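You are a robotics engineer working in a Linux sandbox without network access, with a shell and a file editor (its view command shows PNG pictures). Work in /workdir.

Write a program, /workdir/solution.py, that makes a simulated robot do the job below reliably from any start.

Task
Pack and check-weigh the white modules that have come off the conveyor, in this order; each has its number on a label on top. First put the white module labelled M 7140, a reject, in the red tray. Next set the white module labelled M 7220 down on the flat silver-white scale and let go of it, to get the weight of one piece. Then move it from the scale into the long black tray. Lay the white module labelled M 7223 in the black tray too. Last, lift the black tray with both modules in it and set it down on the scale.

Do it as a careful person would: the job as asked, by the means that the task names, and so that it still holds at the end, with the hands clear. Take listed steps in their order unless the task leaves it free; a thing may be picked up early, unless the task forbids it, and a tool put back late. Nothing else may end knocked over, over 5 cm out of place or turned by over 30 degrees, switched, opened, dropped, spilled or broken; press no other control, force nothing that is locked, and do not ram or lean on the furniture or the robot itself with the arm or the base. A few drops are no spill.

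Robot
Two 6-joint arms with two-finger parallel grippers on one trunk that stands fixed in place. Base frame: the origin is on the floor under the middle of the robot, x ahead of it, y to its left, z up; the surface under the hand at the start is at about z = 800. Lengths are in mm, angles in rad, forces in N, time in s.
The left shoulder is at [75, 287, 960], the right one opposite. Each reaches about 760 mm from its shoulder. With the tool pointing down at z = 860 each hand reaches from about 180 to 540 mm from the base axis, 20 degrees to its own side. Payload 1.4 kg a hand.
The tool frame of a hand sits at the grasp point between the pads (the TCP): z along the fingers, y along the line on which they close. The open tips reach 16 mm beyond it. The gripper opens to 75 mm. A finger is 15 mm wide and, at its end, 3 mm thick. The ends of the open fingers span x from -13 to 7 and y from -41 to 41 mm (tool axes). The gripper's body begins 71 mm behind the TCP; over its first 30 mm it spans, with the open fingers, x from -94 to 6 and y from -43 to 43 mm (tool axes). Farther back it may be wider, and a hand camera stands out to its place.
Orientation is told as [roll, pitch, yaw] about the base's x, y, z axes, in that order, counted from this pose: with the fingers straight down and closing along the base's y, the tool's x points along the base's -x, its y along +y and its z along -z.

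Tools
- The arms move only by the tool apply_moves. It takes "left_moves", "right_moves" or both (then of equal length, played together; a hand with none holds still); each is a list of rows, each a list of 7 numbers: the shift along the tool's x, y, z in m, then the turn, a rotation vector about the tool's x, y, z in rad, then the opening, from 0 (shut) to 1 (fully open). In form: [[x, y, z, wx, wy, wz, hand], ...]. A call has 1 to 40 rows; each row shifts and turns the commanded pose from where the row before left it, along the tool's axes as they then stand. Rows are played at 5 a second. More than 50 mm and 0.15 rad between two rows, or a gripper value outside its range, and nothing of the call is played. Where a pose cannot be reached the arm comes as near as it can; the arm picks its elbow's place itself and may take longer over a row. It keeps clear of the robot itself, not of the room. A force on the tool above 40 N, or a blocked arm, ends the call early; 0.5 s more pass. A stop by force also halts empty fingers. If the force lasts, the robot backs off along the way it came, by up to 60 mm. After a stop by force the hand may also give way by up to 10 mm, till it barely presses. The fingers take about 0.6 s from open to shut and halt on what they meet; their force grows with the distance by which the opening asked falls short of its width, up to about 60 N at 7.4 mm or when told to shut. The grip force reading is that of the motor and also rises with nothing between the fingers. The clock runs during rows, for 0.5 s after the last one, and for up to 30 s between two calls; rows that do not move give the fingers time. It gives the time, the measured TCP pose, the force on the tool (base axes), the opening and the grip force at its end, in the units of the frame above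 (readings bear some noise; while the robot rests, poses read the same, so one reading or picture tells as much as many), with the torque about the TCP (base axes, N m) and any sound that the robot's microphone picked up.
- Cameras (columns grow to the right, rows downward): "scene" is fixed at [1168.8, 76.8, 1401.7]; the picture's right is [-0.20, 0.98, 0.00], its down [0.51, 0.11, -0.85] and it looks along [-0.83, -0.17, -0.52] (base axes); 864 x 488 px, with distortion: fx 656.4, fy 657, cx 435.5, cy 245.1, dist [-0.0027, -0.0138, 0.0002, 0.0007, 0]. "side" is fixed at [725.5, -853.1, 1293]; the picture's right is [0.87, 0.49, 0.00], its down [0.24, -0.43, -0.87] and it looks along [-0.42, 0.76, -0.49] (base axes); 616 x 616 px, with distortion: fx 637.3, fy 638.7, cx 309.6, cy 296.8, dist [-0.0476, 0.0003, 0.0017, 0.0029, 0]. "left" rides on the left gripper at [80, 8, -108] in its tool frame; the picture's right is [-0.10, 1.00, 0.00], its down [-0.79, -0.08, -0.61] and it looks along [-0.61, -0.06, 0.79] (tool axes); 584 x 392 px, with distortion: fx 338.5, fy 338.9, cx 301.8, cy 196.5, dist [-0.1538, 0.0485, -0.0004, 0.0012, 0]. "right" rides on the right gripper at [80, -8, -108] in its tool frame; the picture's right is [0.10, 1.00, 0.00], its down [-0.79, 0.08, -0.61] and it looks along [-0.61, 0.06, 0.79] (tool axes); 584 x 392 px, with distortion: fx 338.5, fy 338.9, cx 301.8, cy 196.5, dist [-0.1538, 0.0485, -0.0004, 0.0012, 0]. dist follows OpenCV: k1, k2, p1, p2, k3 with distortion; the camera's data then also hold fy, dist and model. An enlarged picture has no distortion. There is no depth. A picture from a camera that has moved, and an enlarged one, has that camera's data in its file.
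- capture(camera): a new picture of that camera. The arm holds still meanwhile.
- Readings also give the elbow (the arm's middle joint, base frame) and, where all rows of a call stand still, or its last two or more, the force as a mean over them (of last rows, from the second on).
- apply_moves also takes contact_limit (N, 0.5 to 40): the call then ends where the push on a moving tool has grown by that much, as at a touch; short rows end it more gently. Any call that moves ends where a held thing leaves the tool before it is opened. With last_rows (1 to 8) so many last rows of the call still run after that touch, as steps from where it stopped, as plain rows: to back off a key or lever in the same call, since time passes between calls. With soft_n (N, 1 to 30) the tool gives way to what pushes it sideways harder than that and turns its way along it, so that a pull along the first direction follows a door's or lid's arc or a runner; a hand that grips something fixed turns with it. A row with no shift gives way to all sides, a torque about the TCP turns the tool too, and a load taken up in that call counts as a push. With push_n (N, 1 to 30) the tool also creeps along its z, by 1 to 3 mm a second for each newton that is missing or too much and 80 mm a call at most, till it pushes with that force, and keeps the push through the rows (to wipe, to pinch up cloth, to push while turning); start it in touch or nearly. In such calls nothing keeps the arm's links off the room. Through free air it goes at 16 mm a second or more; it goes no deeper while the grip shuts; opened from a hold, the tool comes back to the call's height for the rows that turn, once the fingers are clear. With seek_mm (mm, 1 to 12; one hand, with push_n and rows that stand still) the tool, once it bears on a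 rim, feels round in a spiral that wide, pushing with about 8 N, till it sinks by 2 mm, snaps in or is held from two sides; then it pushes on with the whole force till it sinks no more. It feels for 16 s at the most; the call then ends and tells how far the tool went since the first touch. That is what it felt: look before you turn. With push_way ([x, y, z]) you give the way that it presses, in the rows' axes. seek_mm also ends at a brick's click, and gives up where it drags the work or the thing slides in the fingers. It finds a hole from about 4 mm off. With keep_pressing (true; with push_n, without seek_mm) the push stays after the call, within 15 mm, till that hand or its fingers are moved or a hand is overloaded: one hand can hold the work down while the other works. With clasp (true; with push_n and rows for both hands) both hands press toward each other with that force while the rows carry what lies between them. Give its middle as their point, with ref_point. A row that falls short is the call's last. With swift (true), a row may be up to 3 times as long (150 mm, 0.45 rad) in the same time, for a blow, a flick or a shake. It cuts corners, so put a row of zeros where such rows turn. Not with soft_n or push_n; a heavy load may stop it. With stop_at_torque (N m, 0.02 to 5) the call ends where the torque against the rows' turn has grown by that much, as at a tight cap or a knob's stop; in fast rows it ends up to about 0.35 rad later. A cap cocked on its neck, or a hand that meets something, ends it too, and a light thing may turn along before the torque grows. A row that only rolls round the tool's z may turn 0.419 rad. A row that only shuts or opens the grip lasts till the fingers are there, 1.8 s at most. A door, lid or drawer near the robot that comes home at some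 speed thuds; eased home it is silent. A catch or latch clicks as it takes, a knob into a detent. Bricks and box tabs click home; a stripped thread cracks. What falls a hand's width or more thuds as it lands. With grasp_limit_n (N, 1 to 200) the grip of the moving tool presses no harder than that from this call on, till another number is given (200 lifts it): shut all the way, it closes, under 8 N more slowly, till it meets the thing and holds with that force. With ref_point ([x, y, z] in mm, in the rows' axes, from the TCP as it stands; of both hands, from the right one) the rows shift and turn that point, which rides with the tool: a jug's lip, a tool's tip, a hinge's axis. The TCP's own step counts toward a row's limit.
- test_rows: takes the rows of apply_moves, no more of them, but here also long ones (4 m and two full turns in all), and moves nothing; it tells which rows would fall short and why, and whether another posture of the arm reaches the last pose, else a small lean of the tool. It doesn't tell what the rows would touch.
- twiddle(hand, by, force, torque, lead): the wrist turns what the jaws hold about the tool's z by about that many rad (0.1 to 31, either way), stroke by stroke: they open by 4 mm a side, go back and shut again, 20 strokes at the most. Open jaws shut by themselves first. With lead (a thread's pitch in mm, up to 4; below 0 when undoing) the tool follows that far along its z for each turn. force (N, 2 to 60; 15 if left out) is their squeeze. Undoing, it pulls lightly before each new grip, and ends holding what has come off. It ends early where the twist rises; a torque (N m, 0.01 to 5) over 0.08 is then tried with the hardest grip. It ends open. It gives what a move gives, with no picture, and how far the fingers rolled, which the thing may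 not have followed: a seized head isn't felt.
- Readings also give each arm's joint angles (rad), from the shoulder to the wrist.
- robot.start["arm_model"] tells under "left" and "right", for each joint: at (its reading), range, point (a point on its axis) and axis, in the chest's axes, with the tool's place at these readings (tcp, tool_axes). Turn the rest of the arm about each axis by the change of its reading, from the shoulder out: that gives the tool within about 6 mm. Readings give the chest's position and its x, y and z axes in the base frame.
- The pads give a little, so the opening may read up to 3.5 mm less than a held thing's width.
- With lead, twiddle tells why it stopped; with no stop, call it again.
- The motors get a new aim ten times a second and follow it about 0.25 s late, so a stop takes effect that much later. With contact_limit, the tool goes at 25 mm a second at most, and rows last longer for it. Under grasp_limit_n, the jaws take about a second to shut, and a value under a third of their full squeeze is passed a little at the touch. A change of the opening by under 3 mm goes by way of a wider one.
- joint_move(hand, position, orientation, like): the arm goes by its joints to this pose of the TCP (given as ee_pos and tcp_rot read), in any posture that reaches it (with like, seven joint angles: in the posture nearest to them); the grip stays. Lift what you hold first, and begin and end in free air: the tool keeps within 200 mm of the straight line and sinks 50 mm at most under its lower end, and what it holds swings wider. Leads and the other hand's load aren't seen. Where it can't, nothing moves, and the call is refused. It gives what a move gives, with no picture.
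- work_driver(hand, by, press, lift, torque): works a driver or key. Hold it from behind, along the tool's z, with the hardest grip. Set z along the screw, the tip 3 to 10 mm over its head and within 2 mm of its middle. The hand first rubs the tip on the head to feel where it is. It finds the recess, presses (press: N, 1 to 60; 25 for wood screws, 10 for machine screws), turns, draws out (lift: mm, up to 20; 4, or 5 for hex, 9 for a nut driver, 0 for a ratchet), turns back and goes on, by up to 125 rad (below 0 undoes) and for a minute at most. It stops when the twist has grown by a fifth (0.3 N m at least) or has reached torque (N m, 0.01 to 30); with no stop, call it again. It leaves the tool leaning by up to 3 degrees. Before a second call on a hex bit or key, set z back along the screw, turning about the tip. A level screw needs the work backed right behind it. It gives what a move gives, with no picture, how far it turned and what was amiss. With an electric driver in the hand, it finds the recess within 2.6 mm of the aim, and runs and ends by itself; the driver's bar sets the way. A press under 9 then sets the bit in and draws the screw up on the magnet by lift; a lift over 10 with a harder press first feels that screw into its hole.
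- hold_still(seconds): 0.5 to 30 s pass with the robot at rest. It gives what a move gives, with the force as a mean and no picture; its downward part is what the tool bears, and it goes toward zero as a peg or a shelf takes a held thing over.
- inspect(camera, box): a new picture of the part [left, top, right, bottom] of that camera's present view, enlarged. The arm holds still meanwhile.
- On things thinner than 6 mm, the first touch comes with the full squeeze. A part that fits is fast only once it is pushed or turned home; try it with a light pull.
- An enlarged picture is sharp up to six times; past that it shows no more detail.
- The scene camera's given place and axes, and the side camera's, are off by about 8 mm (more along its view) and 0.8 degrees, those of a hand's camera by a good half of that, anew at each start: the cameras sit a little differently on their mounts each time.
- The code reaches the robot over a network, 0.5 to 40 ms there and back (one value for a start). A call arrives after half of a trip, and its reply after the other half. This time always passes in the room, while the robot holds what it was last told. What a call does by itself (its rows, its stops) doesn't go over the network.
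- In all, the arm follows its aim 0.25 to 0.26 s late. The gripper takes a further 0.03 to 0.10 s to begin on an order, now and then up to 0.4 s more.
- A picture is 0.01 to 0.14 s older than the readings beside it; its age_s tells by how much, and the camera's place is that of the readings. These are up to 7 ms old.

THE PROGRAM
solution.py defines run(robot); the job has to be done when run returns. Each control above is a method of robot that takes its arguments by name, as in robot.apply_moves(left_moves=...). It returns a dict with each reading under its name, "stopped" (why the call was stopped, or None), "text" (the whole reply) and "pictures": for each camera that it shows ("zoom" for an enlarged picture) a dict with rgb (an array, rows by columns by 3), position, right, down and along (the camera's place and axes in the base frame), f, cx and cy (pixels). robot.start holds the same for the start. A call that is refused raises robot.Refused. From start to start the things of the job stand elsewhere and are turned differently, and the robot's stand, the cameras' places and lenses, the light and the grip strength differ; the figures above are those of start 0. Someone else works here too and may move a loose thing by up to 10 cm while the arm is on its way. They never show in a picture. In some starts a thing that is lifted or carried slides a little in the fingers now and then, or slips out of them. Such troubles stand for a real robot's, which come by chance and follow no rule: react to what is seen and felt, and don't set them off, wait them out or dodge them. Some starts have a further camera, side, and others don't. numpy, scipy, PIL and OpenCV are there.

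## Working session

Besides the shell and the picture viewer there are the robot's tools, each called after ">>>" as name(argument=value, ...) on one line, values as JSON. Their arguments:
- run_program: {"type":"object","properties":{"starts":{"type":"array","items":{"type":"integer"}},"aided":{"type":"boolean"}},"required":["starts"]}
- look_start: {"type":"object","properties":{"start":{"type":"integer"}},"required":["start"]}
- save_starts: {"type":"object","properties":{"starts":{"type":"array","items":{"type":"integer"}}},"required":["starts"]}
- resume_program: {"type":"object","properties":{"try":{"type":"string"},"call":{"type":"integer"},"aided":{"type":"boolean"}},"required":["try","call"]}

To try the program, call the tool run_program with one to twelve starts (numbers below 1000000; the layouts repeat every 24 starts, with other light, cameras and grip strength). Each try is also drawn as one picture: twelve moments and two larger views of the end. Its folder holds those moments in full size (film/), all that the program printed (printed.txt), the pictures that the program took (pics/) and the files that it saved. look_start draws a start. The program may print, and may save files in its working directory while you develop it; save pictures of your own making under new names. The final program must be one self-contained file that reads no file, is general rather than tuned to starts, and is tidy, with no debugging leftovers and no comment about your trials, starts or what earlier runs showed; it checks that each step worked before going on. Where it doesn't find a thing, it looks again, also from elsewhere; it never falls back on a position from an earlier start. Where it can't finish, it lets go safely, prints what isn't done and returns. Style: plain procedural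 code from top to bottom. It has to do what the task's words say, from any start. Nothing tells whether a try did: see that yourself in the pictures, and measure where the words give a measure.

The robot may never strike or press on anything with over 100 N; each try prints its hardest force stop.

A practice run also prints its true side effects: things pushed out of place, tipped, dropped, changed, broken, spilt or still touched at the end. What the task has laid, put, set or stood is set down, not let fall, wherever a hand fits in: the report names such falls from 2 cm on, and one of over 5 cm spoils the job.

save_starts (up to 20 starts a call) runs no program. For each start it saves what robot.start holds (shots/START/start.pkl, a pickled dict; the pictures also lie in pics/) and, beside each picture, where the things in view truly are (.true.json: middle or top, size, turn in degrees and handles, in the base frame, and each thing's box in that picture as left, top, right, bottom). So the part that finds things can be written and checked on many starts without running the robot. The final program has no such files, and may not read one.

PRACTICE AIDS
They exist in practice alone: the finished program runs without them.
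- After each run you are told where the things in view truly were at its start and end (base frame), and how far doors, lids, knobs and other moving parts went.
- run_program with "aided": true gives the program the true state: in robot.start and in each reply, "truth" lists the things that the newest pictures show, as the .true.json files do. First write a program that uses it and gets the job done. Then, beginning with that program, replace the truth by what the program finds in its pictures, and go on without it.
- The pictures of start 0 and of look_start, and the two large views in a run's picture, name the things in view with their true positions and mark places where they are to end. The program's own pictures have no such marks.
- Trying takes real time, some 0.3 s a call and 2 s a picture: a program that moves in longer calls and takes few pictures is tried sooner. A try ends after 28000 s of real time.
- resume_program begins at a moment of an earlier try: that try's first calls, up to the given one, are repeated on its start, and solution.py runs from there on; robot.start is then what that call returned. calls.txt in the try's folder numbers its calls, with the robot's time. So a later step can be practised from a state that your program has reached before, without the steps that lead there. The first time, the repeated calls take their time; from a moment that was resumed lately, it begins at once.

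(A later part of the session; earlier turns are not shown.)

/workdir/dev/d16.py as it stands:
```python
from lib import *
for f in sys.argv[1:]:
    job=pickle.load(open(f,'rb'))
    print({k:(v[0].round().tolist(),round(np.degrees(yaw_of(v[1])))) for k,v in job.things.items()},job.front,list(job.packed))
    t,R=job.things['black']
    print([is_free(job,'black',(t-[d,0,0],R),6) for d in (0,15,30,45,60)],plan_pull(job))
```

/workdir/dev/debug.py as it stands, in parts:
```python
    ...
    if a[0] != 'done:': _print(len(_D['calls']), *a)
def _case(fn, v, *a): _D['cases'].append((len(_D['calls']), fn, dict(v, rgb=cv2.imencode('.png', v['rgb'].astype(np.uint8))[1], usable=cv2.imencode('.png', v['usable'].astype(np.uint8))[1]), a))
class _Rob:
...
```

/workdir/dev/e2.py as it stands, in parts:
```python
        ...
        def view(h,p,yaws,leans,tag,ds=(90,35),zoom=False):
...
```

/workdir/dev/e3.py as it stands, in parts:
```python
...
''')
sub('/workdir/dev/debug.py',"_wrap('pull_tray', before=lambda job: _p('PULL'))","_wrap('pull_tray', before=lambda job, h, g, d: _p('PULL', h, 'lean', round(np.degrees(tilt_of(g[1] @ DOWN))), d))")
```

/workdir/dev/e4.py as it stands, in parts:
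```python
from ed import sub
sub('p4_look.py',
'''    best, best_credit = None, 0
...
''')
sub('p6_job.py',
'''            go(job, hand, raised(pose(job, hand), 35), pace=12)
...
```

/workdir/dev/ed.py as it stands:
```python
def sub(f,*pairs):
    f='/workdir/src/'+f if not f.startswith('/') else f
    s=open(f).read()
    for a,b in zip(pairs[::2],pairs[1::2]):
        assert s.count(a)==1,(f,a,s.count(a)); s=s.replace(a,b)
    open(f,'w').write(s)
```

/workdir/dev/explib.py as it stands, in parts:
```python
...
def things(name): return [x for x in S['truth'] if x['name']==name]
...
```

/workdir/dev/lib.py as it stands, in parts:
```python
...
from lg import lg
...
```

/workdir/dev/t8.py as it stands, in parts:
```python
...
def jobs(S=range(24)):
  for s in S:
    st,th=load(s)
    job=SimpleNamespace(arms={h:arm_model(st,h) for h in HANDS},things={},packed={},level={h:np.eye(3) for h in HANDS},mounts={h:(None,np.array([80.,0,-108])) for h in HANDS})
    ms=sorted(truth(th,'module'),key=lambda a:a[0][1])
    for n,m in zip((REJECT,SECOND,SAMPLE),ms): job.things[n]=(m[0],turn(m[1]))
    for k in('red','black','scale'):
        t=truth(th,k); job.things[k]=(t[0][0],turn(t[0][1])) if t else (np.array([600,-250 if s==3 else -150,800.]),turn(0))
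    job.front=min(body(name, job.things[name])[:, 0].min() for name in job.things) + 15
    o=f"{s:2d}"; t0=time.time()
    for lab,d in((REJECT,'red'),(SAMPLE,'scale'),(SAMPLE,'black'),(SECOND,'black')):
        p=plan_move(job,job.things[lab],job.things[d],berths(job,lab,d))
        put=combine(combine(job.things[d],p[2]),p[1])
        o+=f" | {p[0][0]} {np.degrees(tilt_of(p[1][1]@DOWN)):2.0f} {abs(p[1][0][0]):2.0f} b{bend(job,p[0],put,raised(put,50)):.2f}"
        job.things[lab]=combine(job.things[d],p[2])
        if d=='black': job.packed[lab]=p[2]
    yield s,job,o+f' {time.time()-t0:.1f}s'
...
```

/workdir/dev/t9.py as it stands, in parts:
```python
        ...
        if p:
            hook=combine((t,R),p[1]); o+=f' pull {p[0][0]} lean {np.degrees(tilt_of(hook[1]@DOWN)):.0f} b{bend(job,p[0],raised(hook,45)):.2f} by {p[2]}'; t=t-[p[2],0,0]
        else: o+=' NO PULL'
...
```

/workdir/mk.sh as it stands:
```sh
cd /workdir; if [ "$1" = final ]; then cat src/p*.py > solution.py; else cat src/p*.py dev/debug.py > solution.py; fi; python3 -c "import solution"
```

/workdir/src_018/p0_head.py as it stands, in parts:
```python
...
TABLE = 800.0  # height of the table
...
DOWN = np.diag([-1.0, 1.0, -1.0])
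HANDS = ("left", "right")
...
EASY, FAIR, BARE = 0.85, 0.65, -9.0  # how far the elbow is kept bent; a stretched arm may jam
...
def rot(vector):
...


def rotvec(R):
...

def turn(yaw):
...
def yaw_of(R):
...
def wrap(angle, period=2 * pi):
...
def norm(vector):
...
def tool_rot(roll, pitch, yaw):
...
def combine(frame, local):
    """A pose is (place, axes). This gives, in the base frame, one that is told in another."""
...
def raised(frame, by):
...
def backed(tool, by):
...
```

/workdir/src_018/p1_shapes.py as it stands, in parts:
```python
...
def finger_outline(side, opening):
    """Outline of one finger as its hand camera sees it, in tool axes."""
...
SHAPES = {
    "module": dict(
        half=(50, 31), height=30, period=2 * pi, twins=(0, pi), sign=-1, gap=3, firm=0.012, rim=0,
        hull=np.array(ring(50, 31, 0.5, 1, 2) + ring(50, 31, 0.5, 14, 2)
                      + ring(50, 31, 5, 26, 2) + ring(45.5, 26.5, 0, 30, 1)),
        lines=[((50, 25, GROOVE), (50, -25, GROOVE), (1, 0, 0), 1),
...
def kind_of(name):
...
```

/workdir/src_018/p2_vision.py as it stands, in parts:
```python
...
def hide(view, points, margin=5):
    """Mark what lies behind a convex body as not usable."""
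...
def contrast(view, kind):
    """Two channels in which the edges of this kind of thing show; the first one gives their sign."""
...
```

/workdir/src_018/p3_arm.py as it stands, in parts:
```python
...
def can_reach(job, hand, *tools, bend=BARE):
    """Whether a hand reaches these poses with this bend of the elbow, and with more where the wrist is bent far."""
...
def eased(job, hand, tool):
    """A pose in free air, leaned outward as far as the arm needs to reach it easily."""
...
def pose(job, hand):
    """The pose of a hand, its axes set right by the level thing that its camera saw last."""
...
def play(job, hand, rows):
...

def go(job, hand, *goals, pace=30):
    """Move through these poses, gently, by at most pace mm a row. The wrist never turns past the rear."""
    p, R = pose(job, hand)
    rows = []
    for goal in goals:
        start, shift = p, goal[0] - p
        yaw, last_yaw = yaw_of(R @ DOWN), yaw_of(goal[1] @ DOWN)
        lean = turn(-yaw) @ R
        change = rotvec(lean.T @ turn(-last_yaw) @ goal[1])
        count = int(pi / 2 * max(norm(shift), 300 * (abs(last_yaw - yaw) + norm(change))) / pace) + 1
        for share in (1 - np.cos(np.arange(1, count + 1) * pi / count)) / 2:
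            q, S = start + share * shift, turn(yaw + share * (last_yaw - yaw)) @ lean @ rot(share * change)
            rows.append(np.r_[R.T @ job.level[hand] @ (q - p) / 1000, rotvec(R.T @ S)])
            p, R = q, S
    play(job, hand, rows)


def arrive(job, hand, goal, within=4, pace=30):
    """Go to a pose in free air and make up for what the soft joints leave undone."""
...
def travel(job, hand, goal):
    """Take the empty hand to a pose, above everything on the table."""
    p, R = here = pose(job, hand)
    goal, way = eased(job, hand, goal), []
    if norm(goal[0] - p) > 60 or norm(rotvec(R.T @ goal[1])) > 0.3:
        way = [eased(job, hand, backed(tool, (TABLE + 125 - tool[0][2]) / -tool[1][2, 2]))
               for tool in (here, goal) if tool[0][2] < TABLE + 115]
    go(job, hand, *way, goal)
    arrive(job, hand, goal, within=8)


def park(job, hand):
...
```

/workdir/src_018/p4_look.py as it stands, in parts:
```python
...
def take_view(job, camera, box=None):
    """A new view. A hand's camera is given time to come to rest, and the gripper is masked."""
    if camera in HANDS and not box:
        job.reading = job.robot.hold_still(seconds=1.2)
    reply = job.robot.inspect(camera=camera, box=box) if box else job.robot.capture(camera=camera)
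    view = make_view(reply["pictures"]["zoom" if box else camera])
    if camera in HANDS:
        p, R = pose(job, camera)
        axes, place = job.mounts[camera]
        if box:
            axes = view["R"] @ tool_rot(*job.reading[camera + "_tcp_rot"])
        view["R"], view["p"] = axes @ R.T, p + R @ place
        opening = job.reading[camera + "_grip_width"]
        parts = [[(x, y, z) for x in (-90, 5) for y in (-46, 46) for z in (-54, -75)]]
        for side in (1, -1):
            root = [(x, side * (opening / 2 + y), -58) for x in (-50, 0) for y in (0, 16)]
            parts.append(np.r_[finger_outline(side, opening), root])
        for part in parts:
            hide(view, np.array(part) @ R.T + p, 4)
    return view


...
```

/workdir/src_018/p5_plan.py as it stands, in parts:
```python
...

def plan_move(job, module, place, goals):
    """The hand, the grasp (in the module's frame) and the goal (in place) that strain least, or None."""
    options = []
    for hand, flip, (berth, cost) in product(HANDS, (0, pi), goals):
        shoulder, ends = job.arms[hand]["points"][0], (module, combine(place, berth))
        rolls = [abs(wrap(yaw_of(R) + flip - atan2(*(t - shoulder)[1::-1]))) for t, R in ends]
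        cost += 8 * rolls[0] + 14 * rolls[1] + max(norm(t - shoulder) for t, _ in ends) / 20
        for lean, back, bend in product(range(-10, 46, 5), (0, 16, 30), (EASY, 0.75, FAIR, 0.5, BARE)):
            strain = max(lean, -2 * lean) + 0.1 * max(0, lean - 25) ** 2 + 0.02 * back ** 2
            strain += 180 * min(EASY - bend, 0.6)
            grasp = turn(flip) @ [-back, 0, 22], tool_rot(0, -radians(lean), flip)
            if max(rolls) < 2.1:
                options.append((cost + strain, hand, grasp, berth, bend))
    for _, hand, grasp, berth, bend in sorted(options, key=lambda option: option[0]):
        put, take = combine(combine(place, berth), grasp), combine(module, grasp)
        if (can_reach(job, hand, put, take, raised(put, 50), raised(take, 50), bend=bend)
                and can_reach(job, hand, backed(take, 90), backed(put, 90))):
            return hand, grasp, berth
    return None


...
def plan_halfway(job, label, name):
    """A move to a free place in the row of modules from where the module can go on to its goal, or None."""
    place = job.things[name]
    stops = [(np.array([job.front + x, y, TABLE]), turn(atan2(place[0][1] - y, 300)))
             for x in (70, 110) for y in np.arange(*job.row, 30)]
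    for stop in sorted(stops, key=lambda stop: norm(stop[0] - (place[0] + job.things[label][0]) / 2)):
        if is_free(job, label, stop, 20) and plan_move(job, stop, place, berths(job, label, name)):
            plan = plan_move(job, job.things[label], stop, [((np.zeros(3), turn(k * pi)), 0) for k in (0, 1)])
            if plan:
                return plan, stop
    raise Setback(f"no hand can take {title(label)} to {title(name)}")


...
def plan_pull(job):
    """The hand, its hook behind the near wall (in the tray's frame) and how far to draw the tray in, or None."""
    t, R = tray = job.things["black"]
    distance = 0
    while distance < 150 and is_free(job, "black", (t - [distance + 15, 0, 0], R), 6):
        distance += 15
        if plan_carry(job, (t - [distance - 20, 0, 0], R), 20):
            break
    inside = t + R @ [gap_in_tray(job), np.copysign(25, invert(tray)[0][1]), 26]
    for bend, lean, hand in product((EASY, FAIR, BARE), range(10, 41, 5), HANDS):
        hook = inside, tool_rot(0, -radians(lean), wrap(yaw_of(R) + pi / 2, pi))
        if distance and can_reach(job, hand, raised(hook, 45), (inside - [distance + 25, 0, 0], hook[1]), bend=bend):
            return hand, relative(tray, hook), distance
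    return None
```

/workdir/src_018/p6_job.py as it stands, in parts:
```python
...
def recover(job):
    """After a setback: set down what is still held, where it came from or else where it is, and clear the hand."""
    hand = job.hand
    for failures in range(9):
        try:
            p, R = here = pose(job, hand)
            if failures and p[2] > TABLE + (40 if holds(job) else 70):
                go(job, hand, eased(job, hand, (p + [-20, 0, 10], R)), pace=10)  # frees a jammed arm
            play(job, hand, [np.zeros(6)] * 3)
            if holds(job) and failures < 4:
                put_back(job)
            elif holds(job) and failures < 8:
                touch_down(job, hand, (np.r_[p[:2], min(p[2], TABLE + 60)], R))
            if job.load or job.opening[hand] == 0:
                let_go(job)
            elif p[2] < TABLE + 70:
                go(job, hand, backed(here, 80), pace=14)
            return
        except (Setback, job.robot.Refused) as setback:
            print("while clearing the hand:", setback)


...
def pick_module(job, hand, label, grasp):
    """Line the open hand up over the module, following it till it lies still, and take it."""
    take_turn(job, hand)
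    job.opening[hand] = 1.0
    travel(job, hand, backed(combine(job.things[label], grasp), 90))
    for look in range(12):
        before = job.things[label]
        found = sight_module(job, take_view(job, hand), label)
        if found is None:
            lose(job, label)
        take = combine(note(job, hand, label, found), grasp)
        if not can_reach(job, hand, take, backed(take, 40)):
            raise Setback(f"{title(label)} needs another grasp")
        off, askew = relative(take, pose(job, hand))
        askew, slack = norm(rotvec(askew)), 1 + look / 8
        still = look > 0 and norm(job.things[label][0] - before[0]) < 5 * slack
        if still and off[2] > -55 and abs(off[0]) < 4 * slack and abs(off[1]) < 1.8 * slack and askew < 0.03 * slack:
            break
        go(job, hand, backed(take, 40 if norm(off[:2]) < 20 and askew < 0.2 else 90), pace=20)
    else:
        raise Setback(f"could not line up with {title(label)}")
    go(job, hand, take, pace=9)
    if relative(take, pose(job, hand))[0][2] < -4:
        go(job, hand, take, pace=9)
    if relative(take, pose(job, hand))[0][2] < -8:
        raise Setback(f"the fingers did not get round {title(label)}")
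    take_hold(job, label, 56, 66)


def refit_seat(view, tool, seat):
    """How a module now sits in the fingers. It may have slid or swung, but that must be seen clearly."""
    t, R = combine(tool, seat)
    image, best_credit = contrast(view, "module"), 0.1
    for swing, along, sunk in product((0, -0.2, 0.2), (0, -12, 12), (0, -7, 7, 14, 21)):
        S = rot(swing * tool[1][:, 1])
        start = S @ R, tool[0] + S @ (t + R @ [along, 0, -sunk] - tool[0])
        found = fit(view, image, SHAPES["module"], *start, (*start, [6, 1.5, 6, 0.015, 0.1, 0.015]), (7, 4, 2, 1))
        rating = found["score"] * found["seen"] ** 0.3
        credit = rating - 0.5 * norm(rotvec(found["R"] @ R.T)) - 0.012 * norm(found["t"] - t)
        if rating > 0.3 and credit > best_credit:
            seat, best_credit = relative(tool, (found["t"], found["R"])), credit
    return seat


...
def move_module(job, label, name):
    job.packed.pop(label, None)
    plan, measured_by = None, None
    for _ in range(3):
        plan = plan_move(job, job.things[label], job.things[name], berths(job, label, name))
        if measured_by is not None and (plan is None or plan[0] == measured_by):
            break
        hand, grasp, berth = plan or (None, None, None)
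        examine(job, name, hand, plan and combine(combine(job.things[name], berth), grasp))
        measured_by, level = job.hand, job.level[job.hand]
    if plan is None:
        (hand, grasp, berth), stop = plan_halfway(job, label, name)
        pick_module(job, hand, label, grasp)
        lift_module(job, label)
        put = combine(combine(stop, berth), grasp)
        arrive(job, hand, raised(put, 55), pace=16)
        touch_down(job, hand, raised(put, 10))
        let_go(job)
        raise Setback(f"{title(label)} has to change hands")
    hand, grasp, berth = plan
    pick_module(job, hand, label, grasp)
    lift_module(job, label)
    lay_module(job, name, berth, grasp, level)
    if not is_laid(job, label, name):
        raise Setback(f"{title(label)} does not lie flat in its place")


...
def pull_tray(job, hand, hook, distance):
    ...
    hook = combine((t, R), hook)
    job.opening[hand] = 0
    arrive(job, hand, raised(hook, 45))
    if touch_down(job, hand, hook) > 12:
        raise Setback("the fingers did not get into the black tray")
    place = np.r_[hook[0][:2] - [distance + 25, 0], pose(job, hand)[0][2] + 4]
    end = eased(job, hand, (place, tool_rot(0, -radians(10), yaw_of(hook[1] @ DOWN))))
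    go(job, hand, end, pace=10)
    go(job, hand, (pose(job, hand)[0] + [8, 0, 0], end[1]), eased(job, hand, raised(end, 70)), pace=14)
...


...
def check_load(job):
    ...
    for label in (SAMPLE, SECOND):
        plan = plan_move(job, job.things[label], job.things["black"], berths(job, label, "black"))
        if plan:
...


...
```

```bash
cd /workdir/dev && cat > e5.py <<'EOF'
from ed import sub
sub('p4_look.py',
'''        opening = job.reading[camera + "_grip_width"]
        parts = [[(x, y, z) for x in (-90, 5) for y in (-46, 46) for z in (-54, -75)]]
        for side in (1, -1):
            root = [(x, side * (opening / 2 + y), -58) for x in (-50, 0) for y in (0, 16)]
            parts.append(np.r_[finger_outline(side, opening), root])
        for part in parts:
            hide(view, np.array(part) @ R.T + p, 4)
''','''        hide(view, np.array(list(product((-90, 5), (-46, 46), (-54, -75)))) @ R.T + p, 4)
        view["with_fingers"], opening = view["usable"].copy(), job.reading[camera + "_grip_width"]
        for side in (1, -1):
            root = [(x, side * (opening / 2 + y), -58) for x in (-50, 0) for y in (0, 16)]
            hide(view, np.r_[finger_outline(side, opening), root] @ R.T + p, 4)
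''')
sub('p6_job.py',
'''    image, best_credit = contrast(view, "module"), 0.1
    for swing, along, sunk in product((0, -0.2, 0.2), (0, -12, 12), (0, -7, 7, 14, 21)):
''','''    view = dict(view, usable=view["with_fingers"])
    image, best_credit = contrast(view, "module"), 0.1
    for swing, along, sunk in product((0, -0.1, 0.1, -0.25, 0.25), (0, -12, 12), (0, -7, 7, 14, 21)):
''','[6, 1.5, 6, 0.015, 0.1, 0.015]','[6, 3, 6, 0.02, 0.1, 0.02]','- 0.012 * norm(found["t"] - t)','- 0.009 * norm(found["t"] - t)',
'''    travel(job, hand, backed(combine(job.things[label], grasp), 90))
    for look in range(12):
''','''    take = combine(job.things[label], grasp)
    crowded = crowding(job, label, take)
    travel(job, hand, backed(take, 90))
    for look in range(12):
''',
'''        if not can_reach(job, hand, take, backed(take, 40)):
''','''        if not can_reach(job, hand, take, backed(take, 40)) or crowding(job, label, take) > crowded + 5:
''',
'''    arrive(job, hand, raised(hook, 45))
    if touch_down''','''    travel(job, hand, backed(hook, 90))
    arrive(job, hand, raised(backed(hook, 40), 8), pace=20)
    if touch_down''',
'''    end = eased(job, hand, (place, tool_rot(0, -radians(10), yaw_of(hook[1] @ DOWN))))
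''','''    end = eased(job, hand, (place, tool_rot(0, -radians(10), yaw_of(hook[1] @ DOWN))))
''')
sub('p5_plan.py',
'''def plan_move(job, module, place, goals):
    """The hand, the grasp (in the module's frame) and the goal (in place) that strain least, or None."""
    options = []
    for hand, flip, (berth, cost) in product(HANDS, (0, pi), goals):
        shoulder, ends = job.arms[hand]["points"][0], (module, combine(place, berth))
        rolls = [abs(wrap(yaw_of(R) + flip - atan2(*(t - shoulder)[1::-1]))) for t, R in ends]
        cost += 8 * rolls[0] + 14 * rolls[1] + max(norm(t - shoulder) for t, _ in ends) / 20
        for lean, back, bend in product(range(-10, 46, 5), (0, 16, 30), (EASY, 0.75, FAIR, 0.5, BARE)):
            strain = max(lean, -2 * lean) + 0.1 * max(0, lean - 25) ** 2 + 0.02 * back ** 2
            strain += 180 * min(EASY - bend, 0.6)
            grasp = turn(flip) @ [-back, 0, 22], tool_rot(0, -radians(lean), flip)
            if max(rolls) < 2.1:
                options.append((cost + strain, hand, grasp, berth, bend))
''','''def crowding(job, label, tool):
    """By how many mm the open fingers at this pose lack room beside the things around a module."""
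    fingers = np.array([(x, y, z) for x, z in ((7, 16), (-8, 16), (7, -6), (-22, -6)) for y in (-43, 43)])
    fingers, lack = fingers @ tool[1].T + tool[0], 0.0
    for name, (t, R) in job.things.items():
        half = SHAPES[kind_of(name)]["half"]
        if name != label and (np.abs((tool[0] - t) @ R)[:2] > half).any():
            beyond = (np.abs((fingers - t) @ R)[:, :2] - half).max(1)
            lack = max(lack, 8 - beyond.min())
    return min(lack, 14)


def plan_move(job, label, module, place, goals):
    """The hand, the grasp (in the module's frame) and the goal (in place) that strain least, or None."""
    options = []
    for flip, lean, back in product((0, pi), range(-10, 46, 5), (0, 16, 30, -16)):
        grasp = turn(flip) @ [-back, 0, 22], tool_rot(0, -radians(lean), flip)
        strain = max(lean, -2 * lean) + 0.1 * max(0, lean - 25) ** 2 + 0.02 * back ** 2 + 10 * (back < 0)
        strain += 9 * crowding(job, label, combine(module, grasp))
        for hand, (berth, cost) in product(HANDS, goals):
            shoulder, ends = job.arms[hand]["points"][0], (module, combine(place, berth))
            rolls = [abs(wrap(yaw_of(R) + flip - atan2(*(t - shoulder)[1::-1]))) for t, R in ends]
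            cost += strain + 8 * rolls[0] + 14 * rolls[1] + max(norm(t - shoulder) for t, _ in ends) / 20
            if max(rolls) < 2.1:
                options += [(cost + 180 * min(EASY - bend, 0.6), hand, grasp, berth, bend)
                            for bend in (EASY, 0.75, FAIR, 0.5, BARE)]
''',
'plan_move(job, stop, place, berths','plan_move(job, label, stop, place, berths',
'''            plan = plan_move(job, job.things[label], stop, [((np.zeros(3), turn(k * pi)), 0) for k in (0, 1)])
''','''            plan = plan_move(job, label, job.things[label], stop, [((np.zeros(3), turn(k * pi)), 0) for k in (0, 1)])
''',
'''    for bend, lean, hand in product((EASY, FAIR, BARE), range(10, 41, 5), HANDS):
        hook = inside, tool_rot(0, -radians(lean), wrap(yaw_of(R) + pi / 2, pi))
        if distance and can_reach(job, hand, raised(hook, 45), (inside - [distance + 25, 0, 0], hook[1]), bend=bend):
''','''    square = wrap(yaw_of(R) + pi / 2, pi)
    for bend, lean, share, hand in product((EASY, FAIR, BARE), range(10, 46, 5), (0, 0.5, 1), HANDS):
        bearing = atan2(*(inside - job.arms[hand]["points"][0])[1::-1])
        hook = inside, tool_rot(0, -radians(lean), square + share * np.clip(bearing - square, -0.6, 0.6))
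        if distance and can_reach(job, hand, raised(hook, 8), backed(hook, 90), bend=bend):
''')
sub('p6_job.py','plan = plan_move(job, job.things[label], job.things[name], berths','plan = plan_move(job, label, job.things[label], job.things[name], berths',
'plan = plan_move(job, job.things[label], job.things["black"], berths','plan = plan_move(job, label, job.things[label], job.things["black"], berths')
sub('p3_arm.py',
'''def go(job, hand, *goals, pace=30):
    """Move through these poses, gently, by at most pace mm a row. The wrist never turns past the rear."""
    p, R = pose(job, hand)
    rows = []
    for goal in goals:
        start, shift = p, goal[0] - p
        yaw, last_yaw = yaw_of(R @ DOWN), yaw_of(goal[1] @ DOWN)
        lean = turn(-yaw) @ R
        change = rotvec(lean.T @ turn(-last_yaw) @ goal[1])
        count = int(pi / 2 * max(norm(shift), 300 * (abs(last_yaw - yaw) + norm(change))) / pace) + 1
        for share in (1 - np.cos(np.arange(1, count + 1) * pi / count)) / 2:
            q, S = start + share * shift, turn(yaw + share * (last_yaw - yaw)) @ lean @ rot(share * change)
            rows.append(np.r_[R.T @ job.level[hand] @ (q - p) / 1000, rotvec(R.T @ S)])
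            p, R = q, S
    play(job, hand, rows)
''','''def between(first, last, share):
    """A pose on the way from one pose to another. The wrist never turns past the rear."""
    yaw, last_yaw = yaw_of(first[1] @ DOWN), yaw_of(last[1] @ DOWN)
    lean = turn(-yaw) @ first[1]
    change = rotvec(lean.T @ turn(-last_yaw) @ last[1])
    return first[0] + share * (last[0] - first[0]), turn(yaw + share * (last_yaw - yaw)) @ lean @ rot(share * change)


def go(job, hand, *goals, pace=30):
    """Move through these poses, gently, by at most pace mm a row."""
    p, R = pose(job, hand)
    rows = []
    for goal in goals:
        start = p, R
        angle = 8 * norm(rotvec(between(start, goal, 7 / 16)[1].T @ between(start, goal, 9 / 16)[1]))
        count = int(pi / 2 * max(norm(goal[0] - p), 330 * angle) / pace) + 1
        for share in (1 - np.cos(np.arange(1, count + 1) * pi / count)) / 2:
            q, S = between(start, goal, share)
            rows.append(np.r_[R.T @ job.level[hand] @ (q - p) / 1000, rotvec(R.T @ S)])
            p, R = q, S
    play(job, hand, rows)
''',
'''    goal, way = eased(job, hand, goal), []
    if norm(goal[0] - p) > 60 or norm(rotvec(R.T @ goal[1])) > 0.3:
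        way = [eased(job, hand, backed(tool, (TABLE + 125 - tool[0][2]) / -tool[1][2, 2]))
               for tool in (here, goal) if tool[0][2] < TABLE + 115]
''','''    goal, way = eased(job, hand, goal), []
    if norm(goal[0] - p) > 60 or norm(rotvec(R.T @ goal[1])) > 0.3:
        way = [eased(job, hand, backed(tool, (TABLE + 125 - tool[0][2]) / -tool[1][2, 2]))
               if tool[0][2] < TABLE + 115 else tool for tool in (here, goal)]
        middle = between(*way, 0.5)
        if not can_reach(job, hand, middle, bend=FAIR):
            way.insert(1, eased(job, hand, (middle[0] - [25, 0, 0], middle[1])))
''')
sub('/workdir/dev/t8.py','plan_move(job,job.things[lab]','plan_move(job,lab,job.things[lab]')
sub('/workdir/dev/t9.py',"bend(job,p[0],raised(hook,45))","bend(job,p[0],raised(hook,8),backed(hook,90))")
sub('/workdir/dev/t8.py','''b{bend(job,p[0],put,raised(put,50)):.2f}"''','''b{bend(job,p[0],put,raised(put,50)):.2f} c{crowding(job,lab,combine(job.things[lab],p[1])):.0f}"''')
sub('/workdir/dev/debug.py',"dict(v, rgb=cv2.imencode","dict(v, with_fingers=None, rgb=cv2.imencode")
EOF
python3 e5.py && cd /workdir && sh mk.sh && cd dev && (python3 t8.py > t8.txt & python3 t9.py > t9.txt; wait); paste t8.txt t9.txt | cut -c1-170; python3 d16.py job_18_51_181.pkl | tail -4
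```

```text
{'black': ([635.0, -8.0, 803.0], 84), '7220': ([652.0, 64.0, 807.0], -7), '7223': ([631.0, -82.0, 805.0], -6), 'red': ([605.0, -274.0, 805.0], 92), 'scale': ([530.0, 296.0, 796.0], -5), '7140': ([608.0, -276.0, 802.0], -177)} 412.39936777635455 ['7220', '7223']
[True, True, True, True, True] ('left', (array([-0.0756369, 25.       , 26.       ]), array([[ 1.41686975e-01,  9.79719145e-01, -1.41686975e-01],
       [ 6.92766051e-01, -2.00375641e-01, -6.92766051e-01],
       [-7.07106781e-01,  2.15139861e-17, -7.07106781e-01]])), 90)Traceback (most recent call last):
  File "/workdir/dev/e5.py", line 149, in <module>
    sub('/workdir/dev/debug.py',"dict(v, rgb=cv2.imencode","dict(v, with_fingers=None, rgb=cv2.imencode")
    ~~~^^^^^^^^^^^^^^^^^^^^^^^^^^^^^^^^^^^^^^^^^^^^^^^^^^^^^^^^^^^^^^^^^^^^^^^^^^^^^^^^^^^^^^^^^^^^^^^^^^
  File "/workdir/dev/ed.py", line 5, in sub
    assert s.count(a)==1,(f,a,s.count(a)); s=s.replace(a,b)
           ^^^^^^^^^^^^^
AssertionError: ('/workdir/dev/debug.py', 'dict(v, rgb=cv2.imencode', 2)
paste: t8.txt: No such file or directory
```

```bash
cd /workdir/dev && python3 - <<'EOF'
from ed import sub
sub('/workdir/dev/debug.py',"fn, dict(v, rgb=cv2.imencode","fn, dict(v, with_fingers=None, rgb=cv2.imencode")
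EOF
cd /workdir && sh mk.sh && cd dev && (python3 t8.py > t8.txt & python3 t9.py > t9.txt; wait); paste t8.txt t9.txt | cut -c1-170
```

```text
 0 | r  0  0 b1.40 c0 | l  0  0 b1.29 c0 | l 30 16 b0.94 c0 | r 25 16 b0.97 c0 0.5s	 0 [566. -34.] | l 25 b0.94 1.00 2.07
 1 | r 15  0 b0.96 c0 | l  5  0 b0.98 c0 | l 35 30 b0.89 c0 | r 25 16 b0.99 c0 1.0s	 1 [586. -67.] pull r lean 25 b0.91 by 75 | l 15 b0.89 0.93 1.81
 2 | r 15  0 b0.87 c0 | l  5  0 b1.06 c0 | l 40  0 b0.90 c0 | r 30 16 b0.91 c0 1.1s	 2 [603. -31.] pull r lean 35 b0.97 by 60 | l 15 b0.89 0.95 1.83
 3 | r 25  0 b0.93 c0 | l 15  0 b1.00 c0 | l 35 30 b0.89 c0 | r 40 16 b0.93 c0 1.6s	 3 [630.   5.] pull l lean 40 b0.88 by 75 | l 10 b0.89 0.95 1.57
 4 | r 25 16 b0.88 c0 | l 20  0 b1.00 c0 | l 30 16 b0.98 c0 | l 40 16 b0.92 c0 1.2s	 4 [630. 143.] | l 10 b0.86 0.96 1.42
 5 | r 10  0 b0.99 c0 | l 10  0 b1.00 c0 | l 45 30 b0.80 c0 | r 40 30 b0.88 c0 3.3s	 5 [643. -25.] pull r lean 40 b0.92 by 120 | l 15 b0.86 0.91 1.70
 6 | r  5  0 b0.98 c0 | l  5  0 b0.97 c0 | l 40 16 b0.91 c0 | r 25  0 b0.95 c0 0.9s	 6 [580. -85.] pull r lean 20 b0.86 by 90 | l 15 b0.92 0.95 1.81
 7 | r 10  0 b0.98 c0 | l  0  0 b1.20 c0 | l 20  0 b1.04 c0 | l 35 16 b0.86 c0 0.9s	 7 [563. 100.] | l 10 b1.22 1.27 1.98
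 8 | r 10  0 b0.87 c0 | l  5  0 b1.06 c0 | l 35 30 b0.85 c0 | l 40 30 b0.97 c0 1.9s	 8 [619.  22.] pull l lean 35 b0.91 by 60 | l 10 b1.10 1.15 1.83
 9 | r 15  0 b0.91 c0 | l  5  0 b1.05 c0 | l 35 30 b0.91 c0 | r 30 16 b0.86 c0 0.9s	 9 [608. -31.] pull r lean 35 b0.91 by 75 | l 15 b0.98 1.03 1.84
10 | r  0  0 b1.25 c0 | l  0  0 b1.08 c0 | l 35 16 b1.00 c0 | l 45 30 b0.87 c0 4.3s	10 [616.  31.] | l 25 b0.85 0.93 1.98
11 | r  5  0 b0.97 c0 | l  0  0 b1.10 c0 | l 25  0 b1.07 c0 | r 25 16 b0.92 c0 0.3s	11 [548.  30.] | l 10 b1.09 1.14 1.98
12 | r 20  0 b1.03 c0 | l  5  0 b1.03 c0 | l 25  0 b0.88 c0 | r 35 16 b0.85 c0 0.6s	12 [580.  62.] | l 10 b1.00 1.07 1.81
13 | r  0  0 b1.26 c0 | l  5  0 b1.02 c0 | l 45 30 b0.73 c0 | r 30 16 b0.87 c0 2.9s	13 [634. -90.] pull r lean 35 b0.86 by 135 | l 15 b0.90 0.93 1.82
14 | r 10  0 b1.07 c0 | l 15  0 b0.92 c0 | l 35  0 b0.88 c0 | r 45 30 b0.83 c0 2.7s	14 [630.  79.] | l 25 b0.88 0.99 1.43
15 | r  5  0 b1.03 c0 | l  0  0 b1.25 c0 | l 35 16 b0.96 c0 | r 10  0 b0.95 c0 0.5s	15 [ 533. -107.] pull r lean 15 b1.04 by 60 | l 15 b0.95 0.97 2.04
16 | r 20  0 b1.04 c0 | l  5  0 b1.05 c0 | l 40 30 b0.97 c0 | r 25  0 b0.86 c0 1.2s	16 [596. -73.] pull r lean 30 b0.87 by 90 | l 10 b0.89 0.93 1.83
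17 | r  0  0 b1.11 c0 | l  0  0 b1.30 c0 | l 30 16 b0.98 c0 | r 30  0 b0.87 c0 0.4s	17 [577.   7.] | l 0 b0.98 1.05 2.06
18 | r 20  0 b0.91 c0 | l  5  0 b0.87 c0 | l 25  0 b1.01 c0 | l 35 16 b0.96 c0 0.7s	18 [580. 105.] | l 10 b1.18 1.23 1.76
19 | r 20  0 b1.06 c0 | l 15  0 b1.22 c0 | l 45 30 b0.90 c0 | r 20  0 b0.87 c0 1.9s	19 [ 577. -133.] pull r lean 20 b1.05 by 135 | l 20 b1.03 1.03 1.77
20 | r 15  0 b0.92 c0 | l  5  0 b1.02 c0 | l 40  0 b0.91 c0 | r 25  0 b0.88 c0 0.8s	20 [580. -64.] pull r lean 25 b0.94 by 75 | l 15 b0.97 1.01 1.82
21 | r 25  0 b0.89 c0 | l 20  0 b1.04 c0 | l 35 16 b1.01 c0 | l 45 30 b0.97 c0 1.8s	21 [651. 140.] pull l lean 35 b0.97 by 30 | l 10 b0.92 1.02 1.45
22 | r 15  0 b1.05 c0 | l  0  0 b1.27 c0 | l 15  0 b0.92 c0 | r 25 16 b0.93 c0 0.3s	22 [530.  56.] | l 10 b1.33 1.36 2.04
23 | r 15  0 b0.93 c0 | l  5  0 b1.04 c0 | l 35 30 b0.89 c0 | r 25  0 b0.87 c0 0.8s	23 [589. -60.] pull r lean 25 b0.87 by 75 | l 10 b0.90 0.94 1.82
```

```bash
cd /workdir/dev && python3 - <<'EOF'
from ed import sub
sub('p6_job.py','''    job.opening[hand] = 0
    travel(job, hand, backed(hook, 90))''','''    job.opening[hand] = 0.02
    travel(job, hand, backed(hook, 90))''',
'''                go(job, hand, backed(here, 80), pace=14)
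            return
''','''                go(job, hand, backed(here, 80), pace=14)
            job.opening[hand] = 1.0
            return
''')
EOF
cd /workdir && sh mk.sh && rm -rf src_019 && cp -r src src_019
```

```text
(no output)
```

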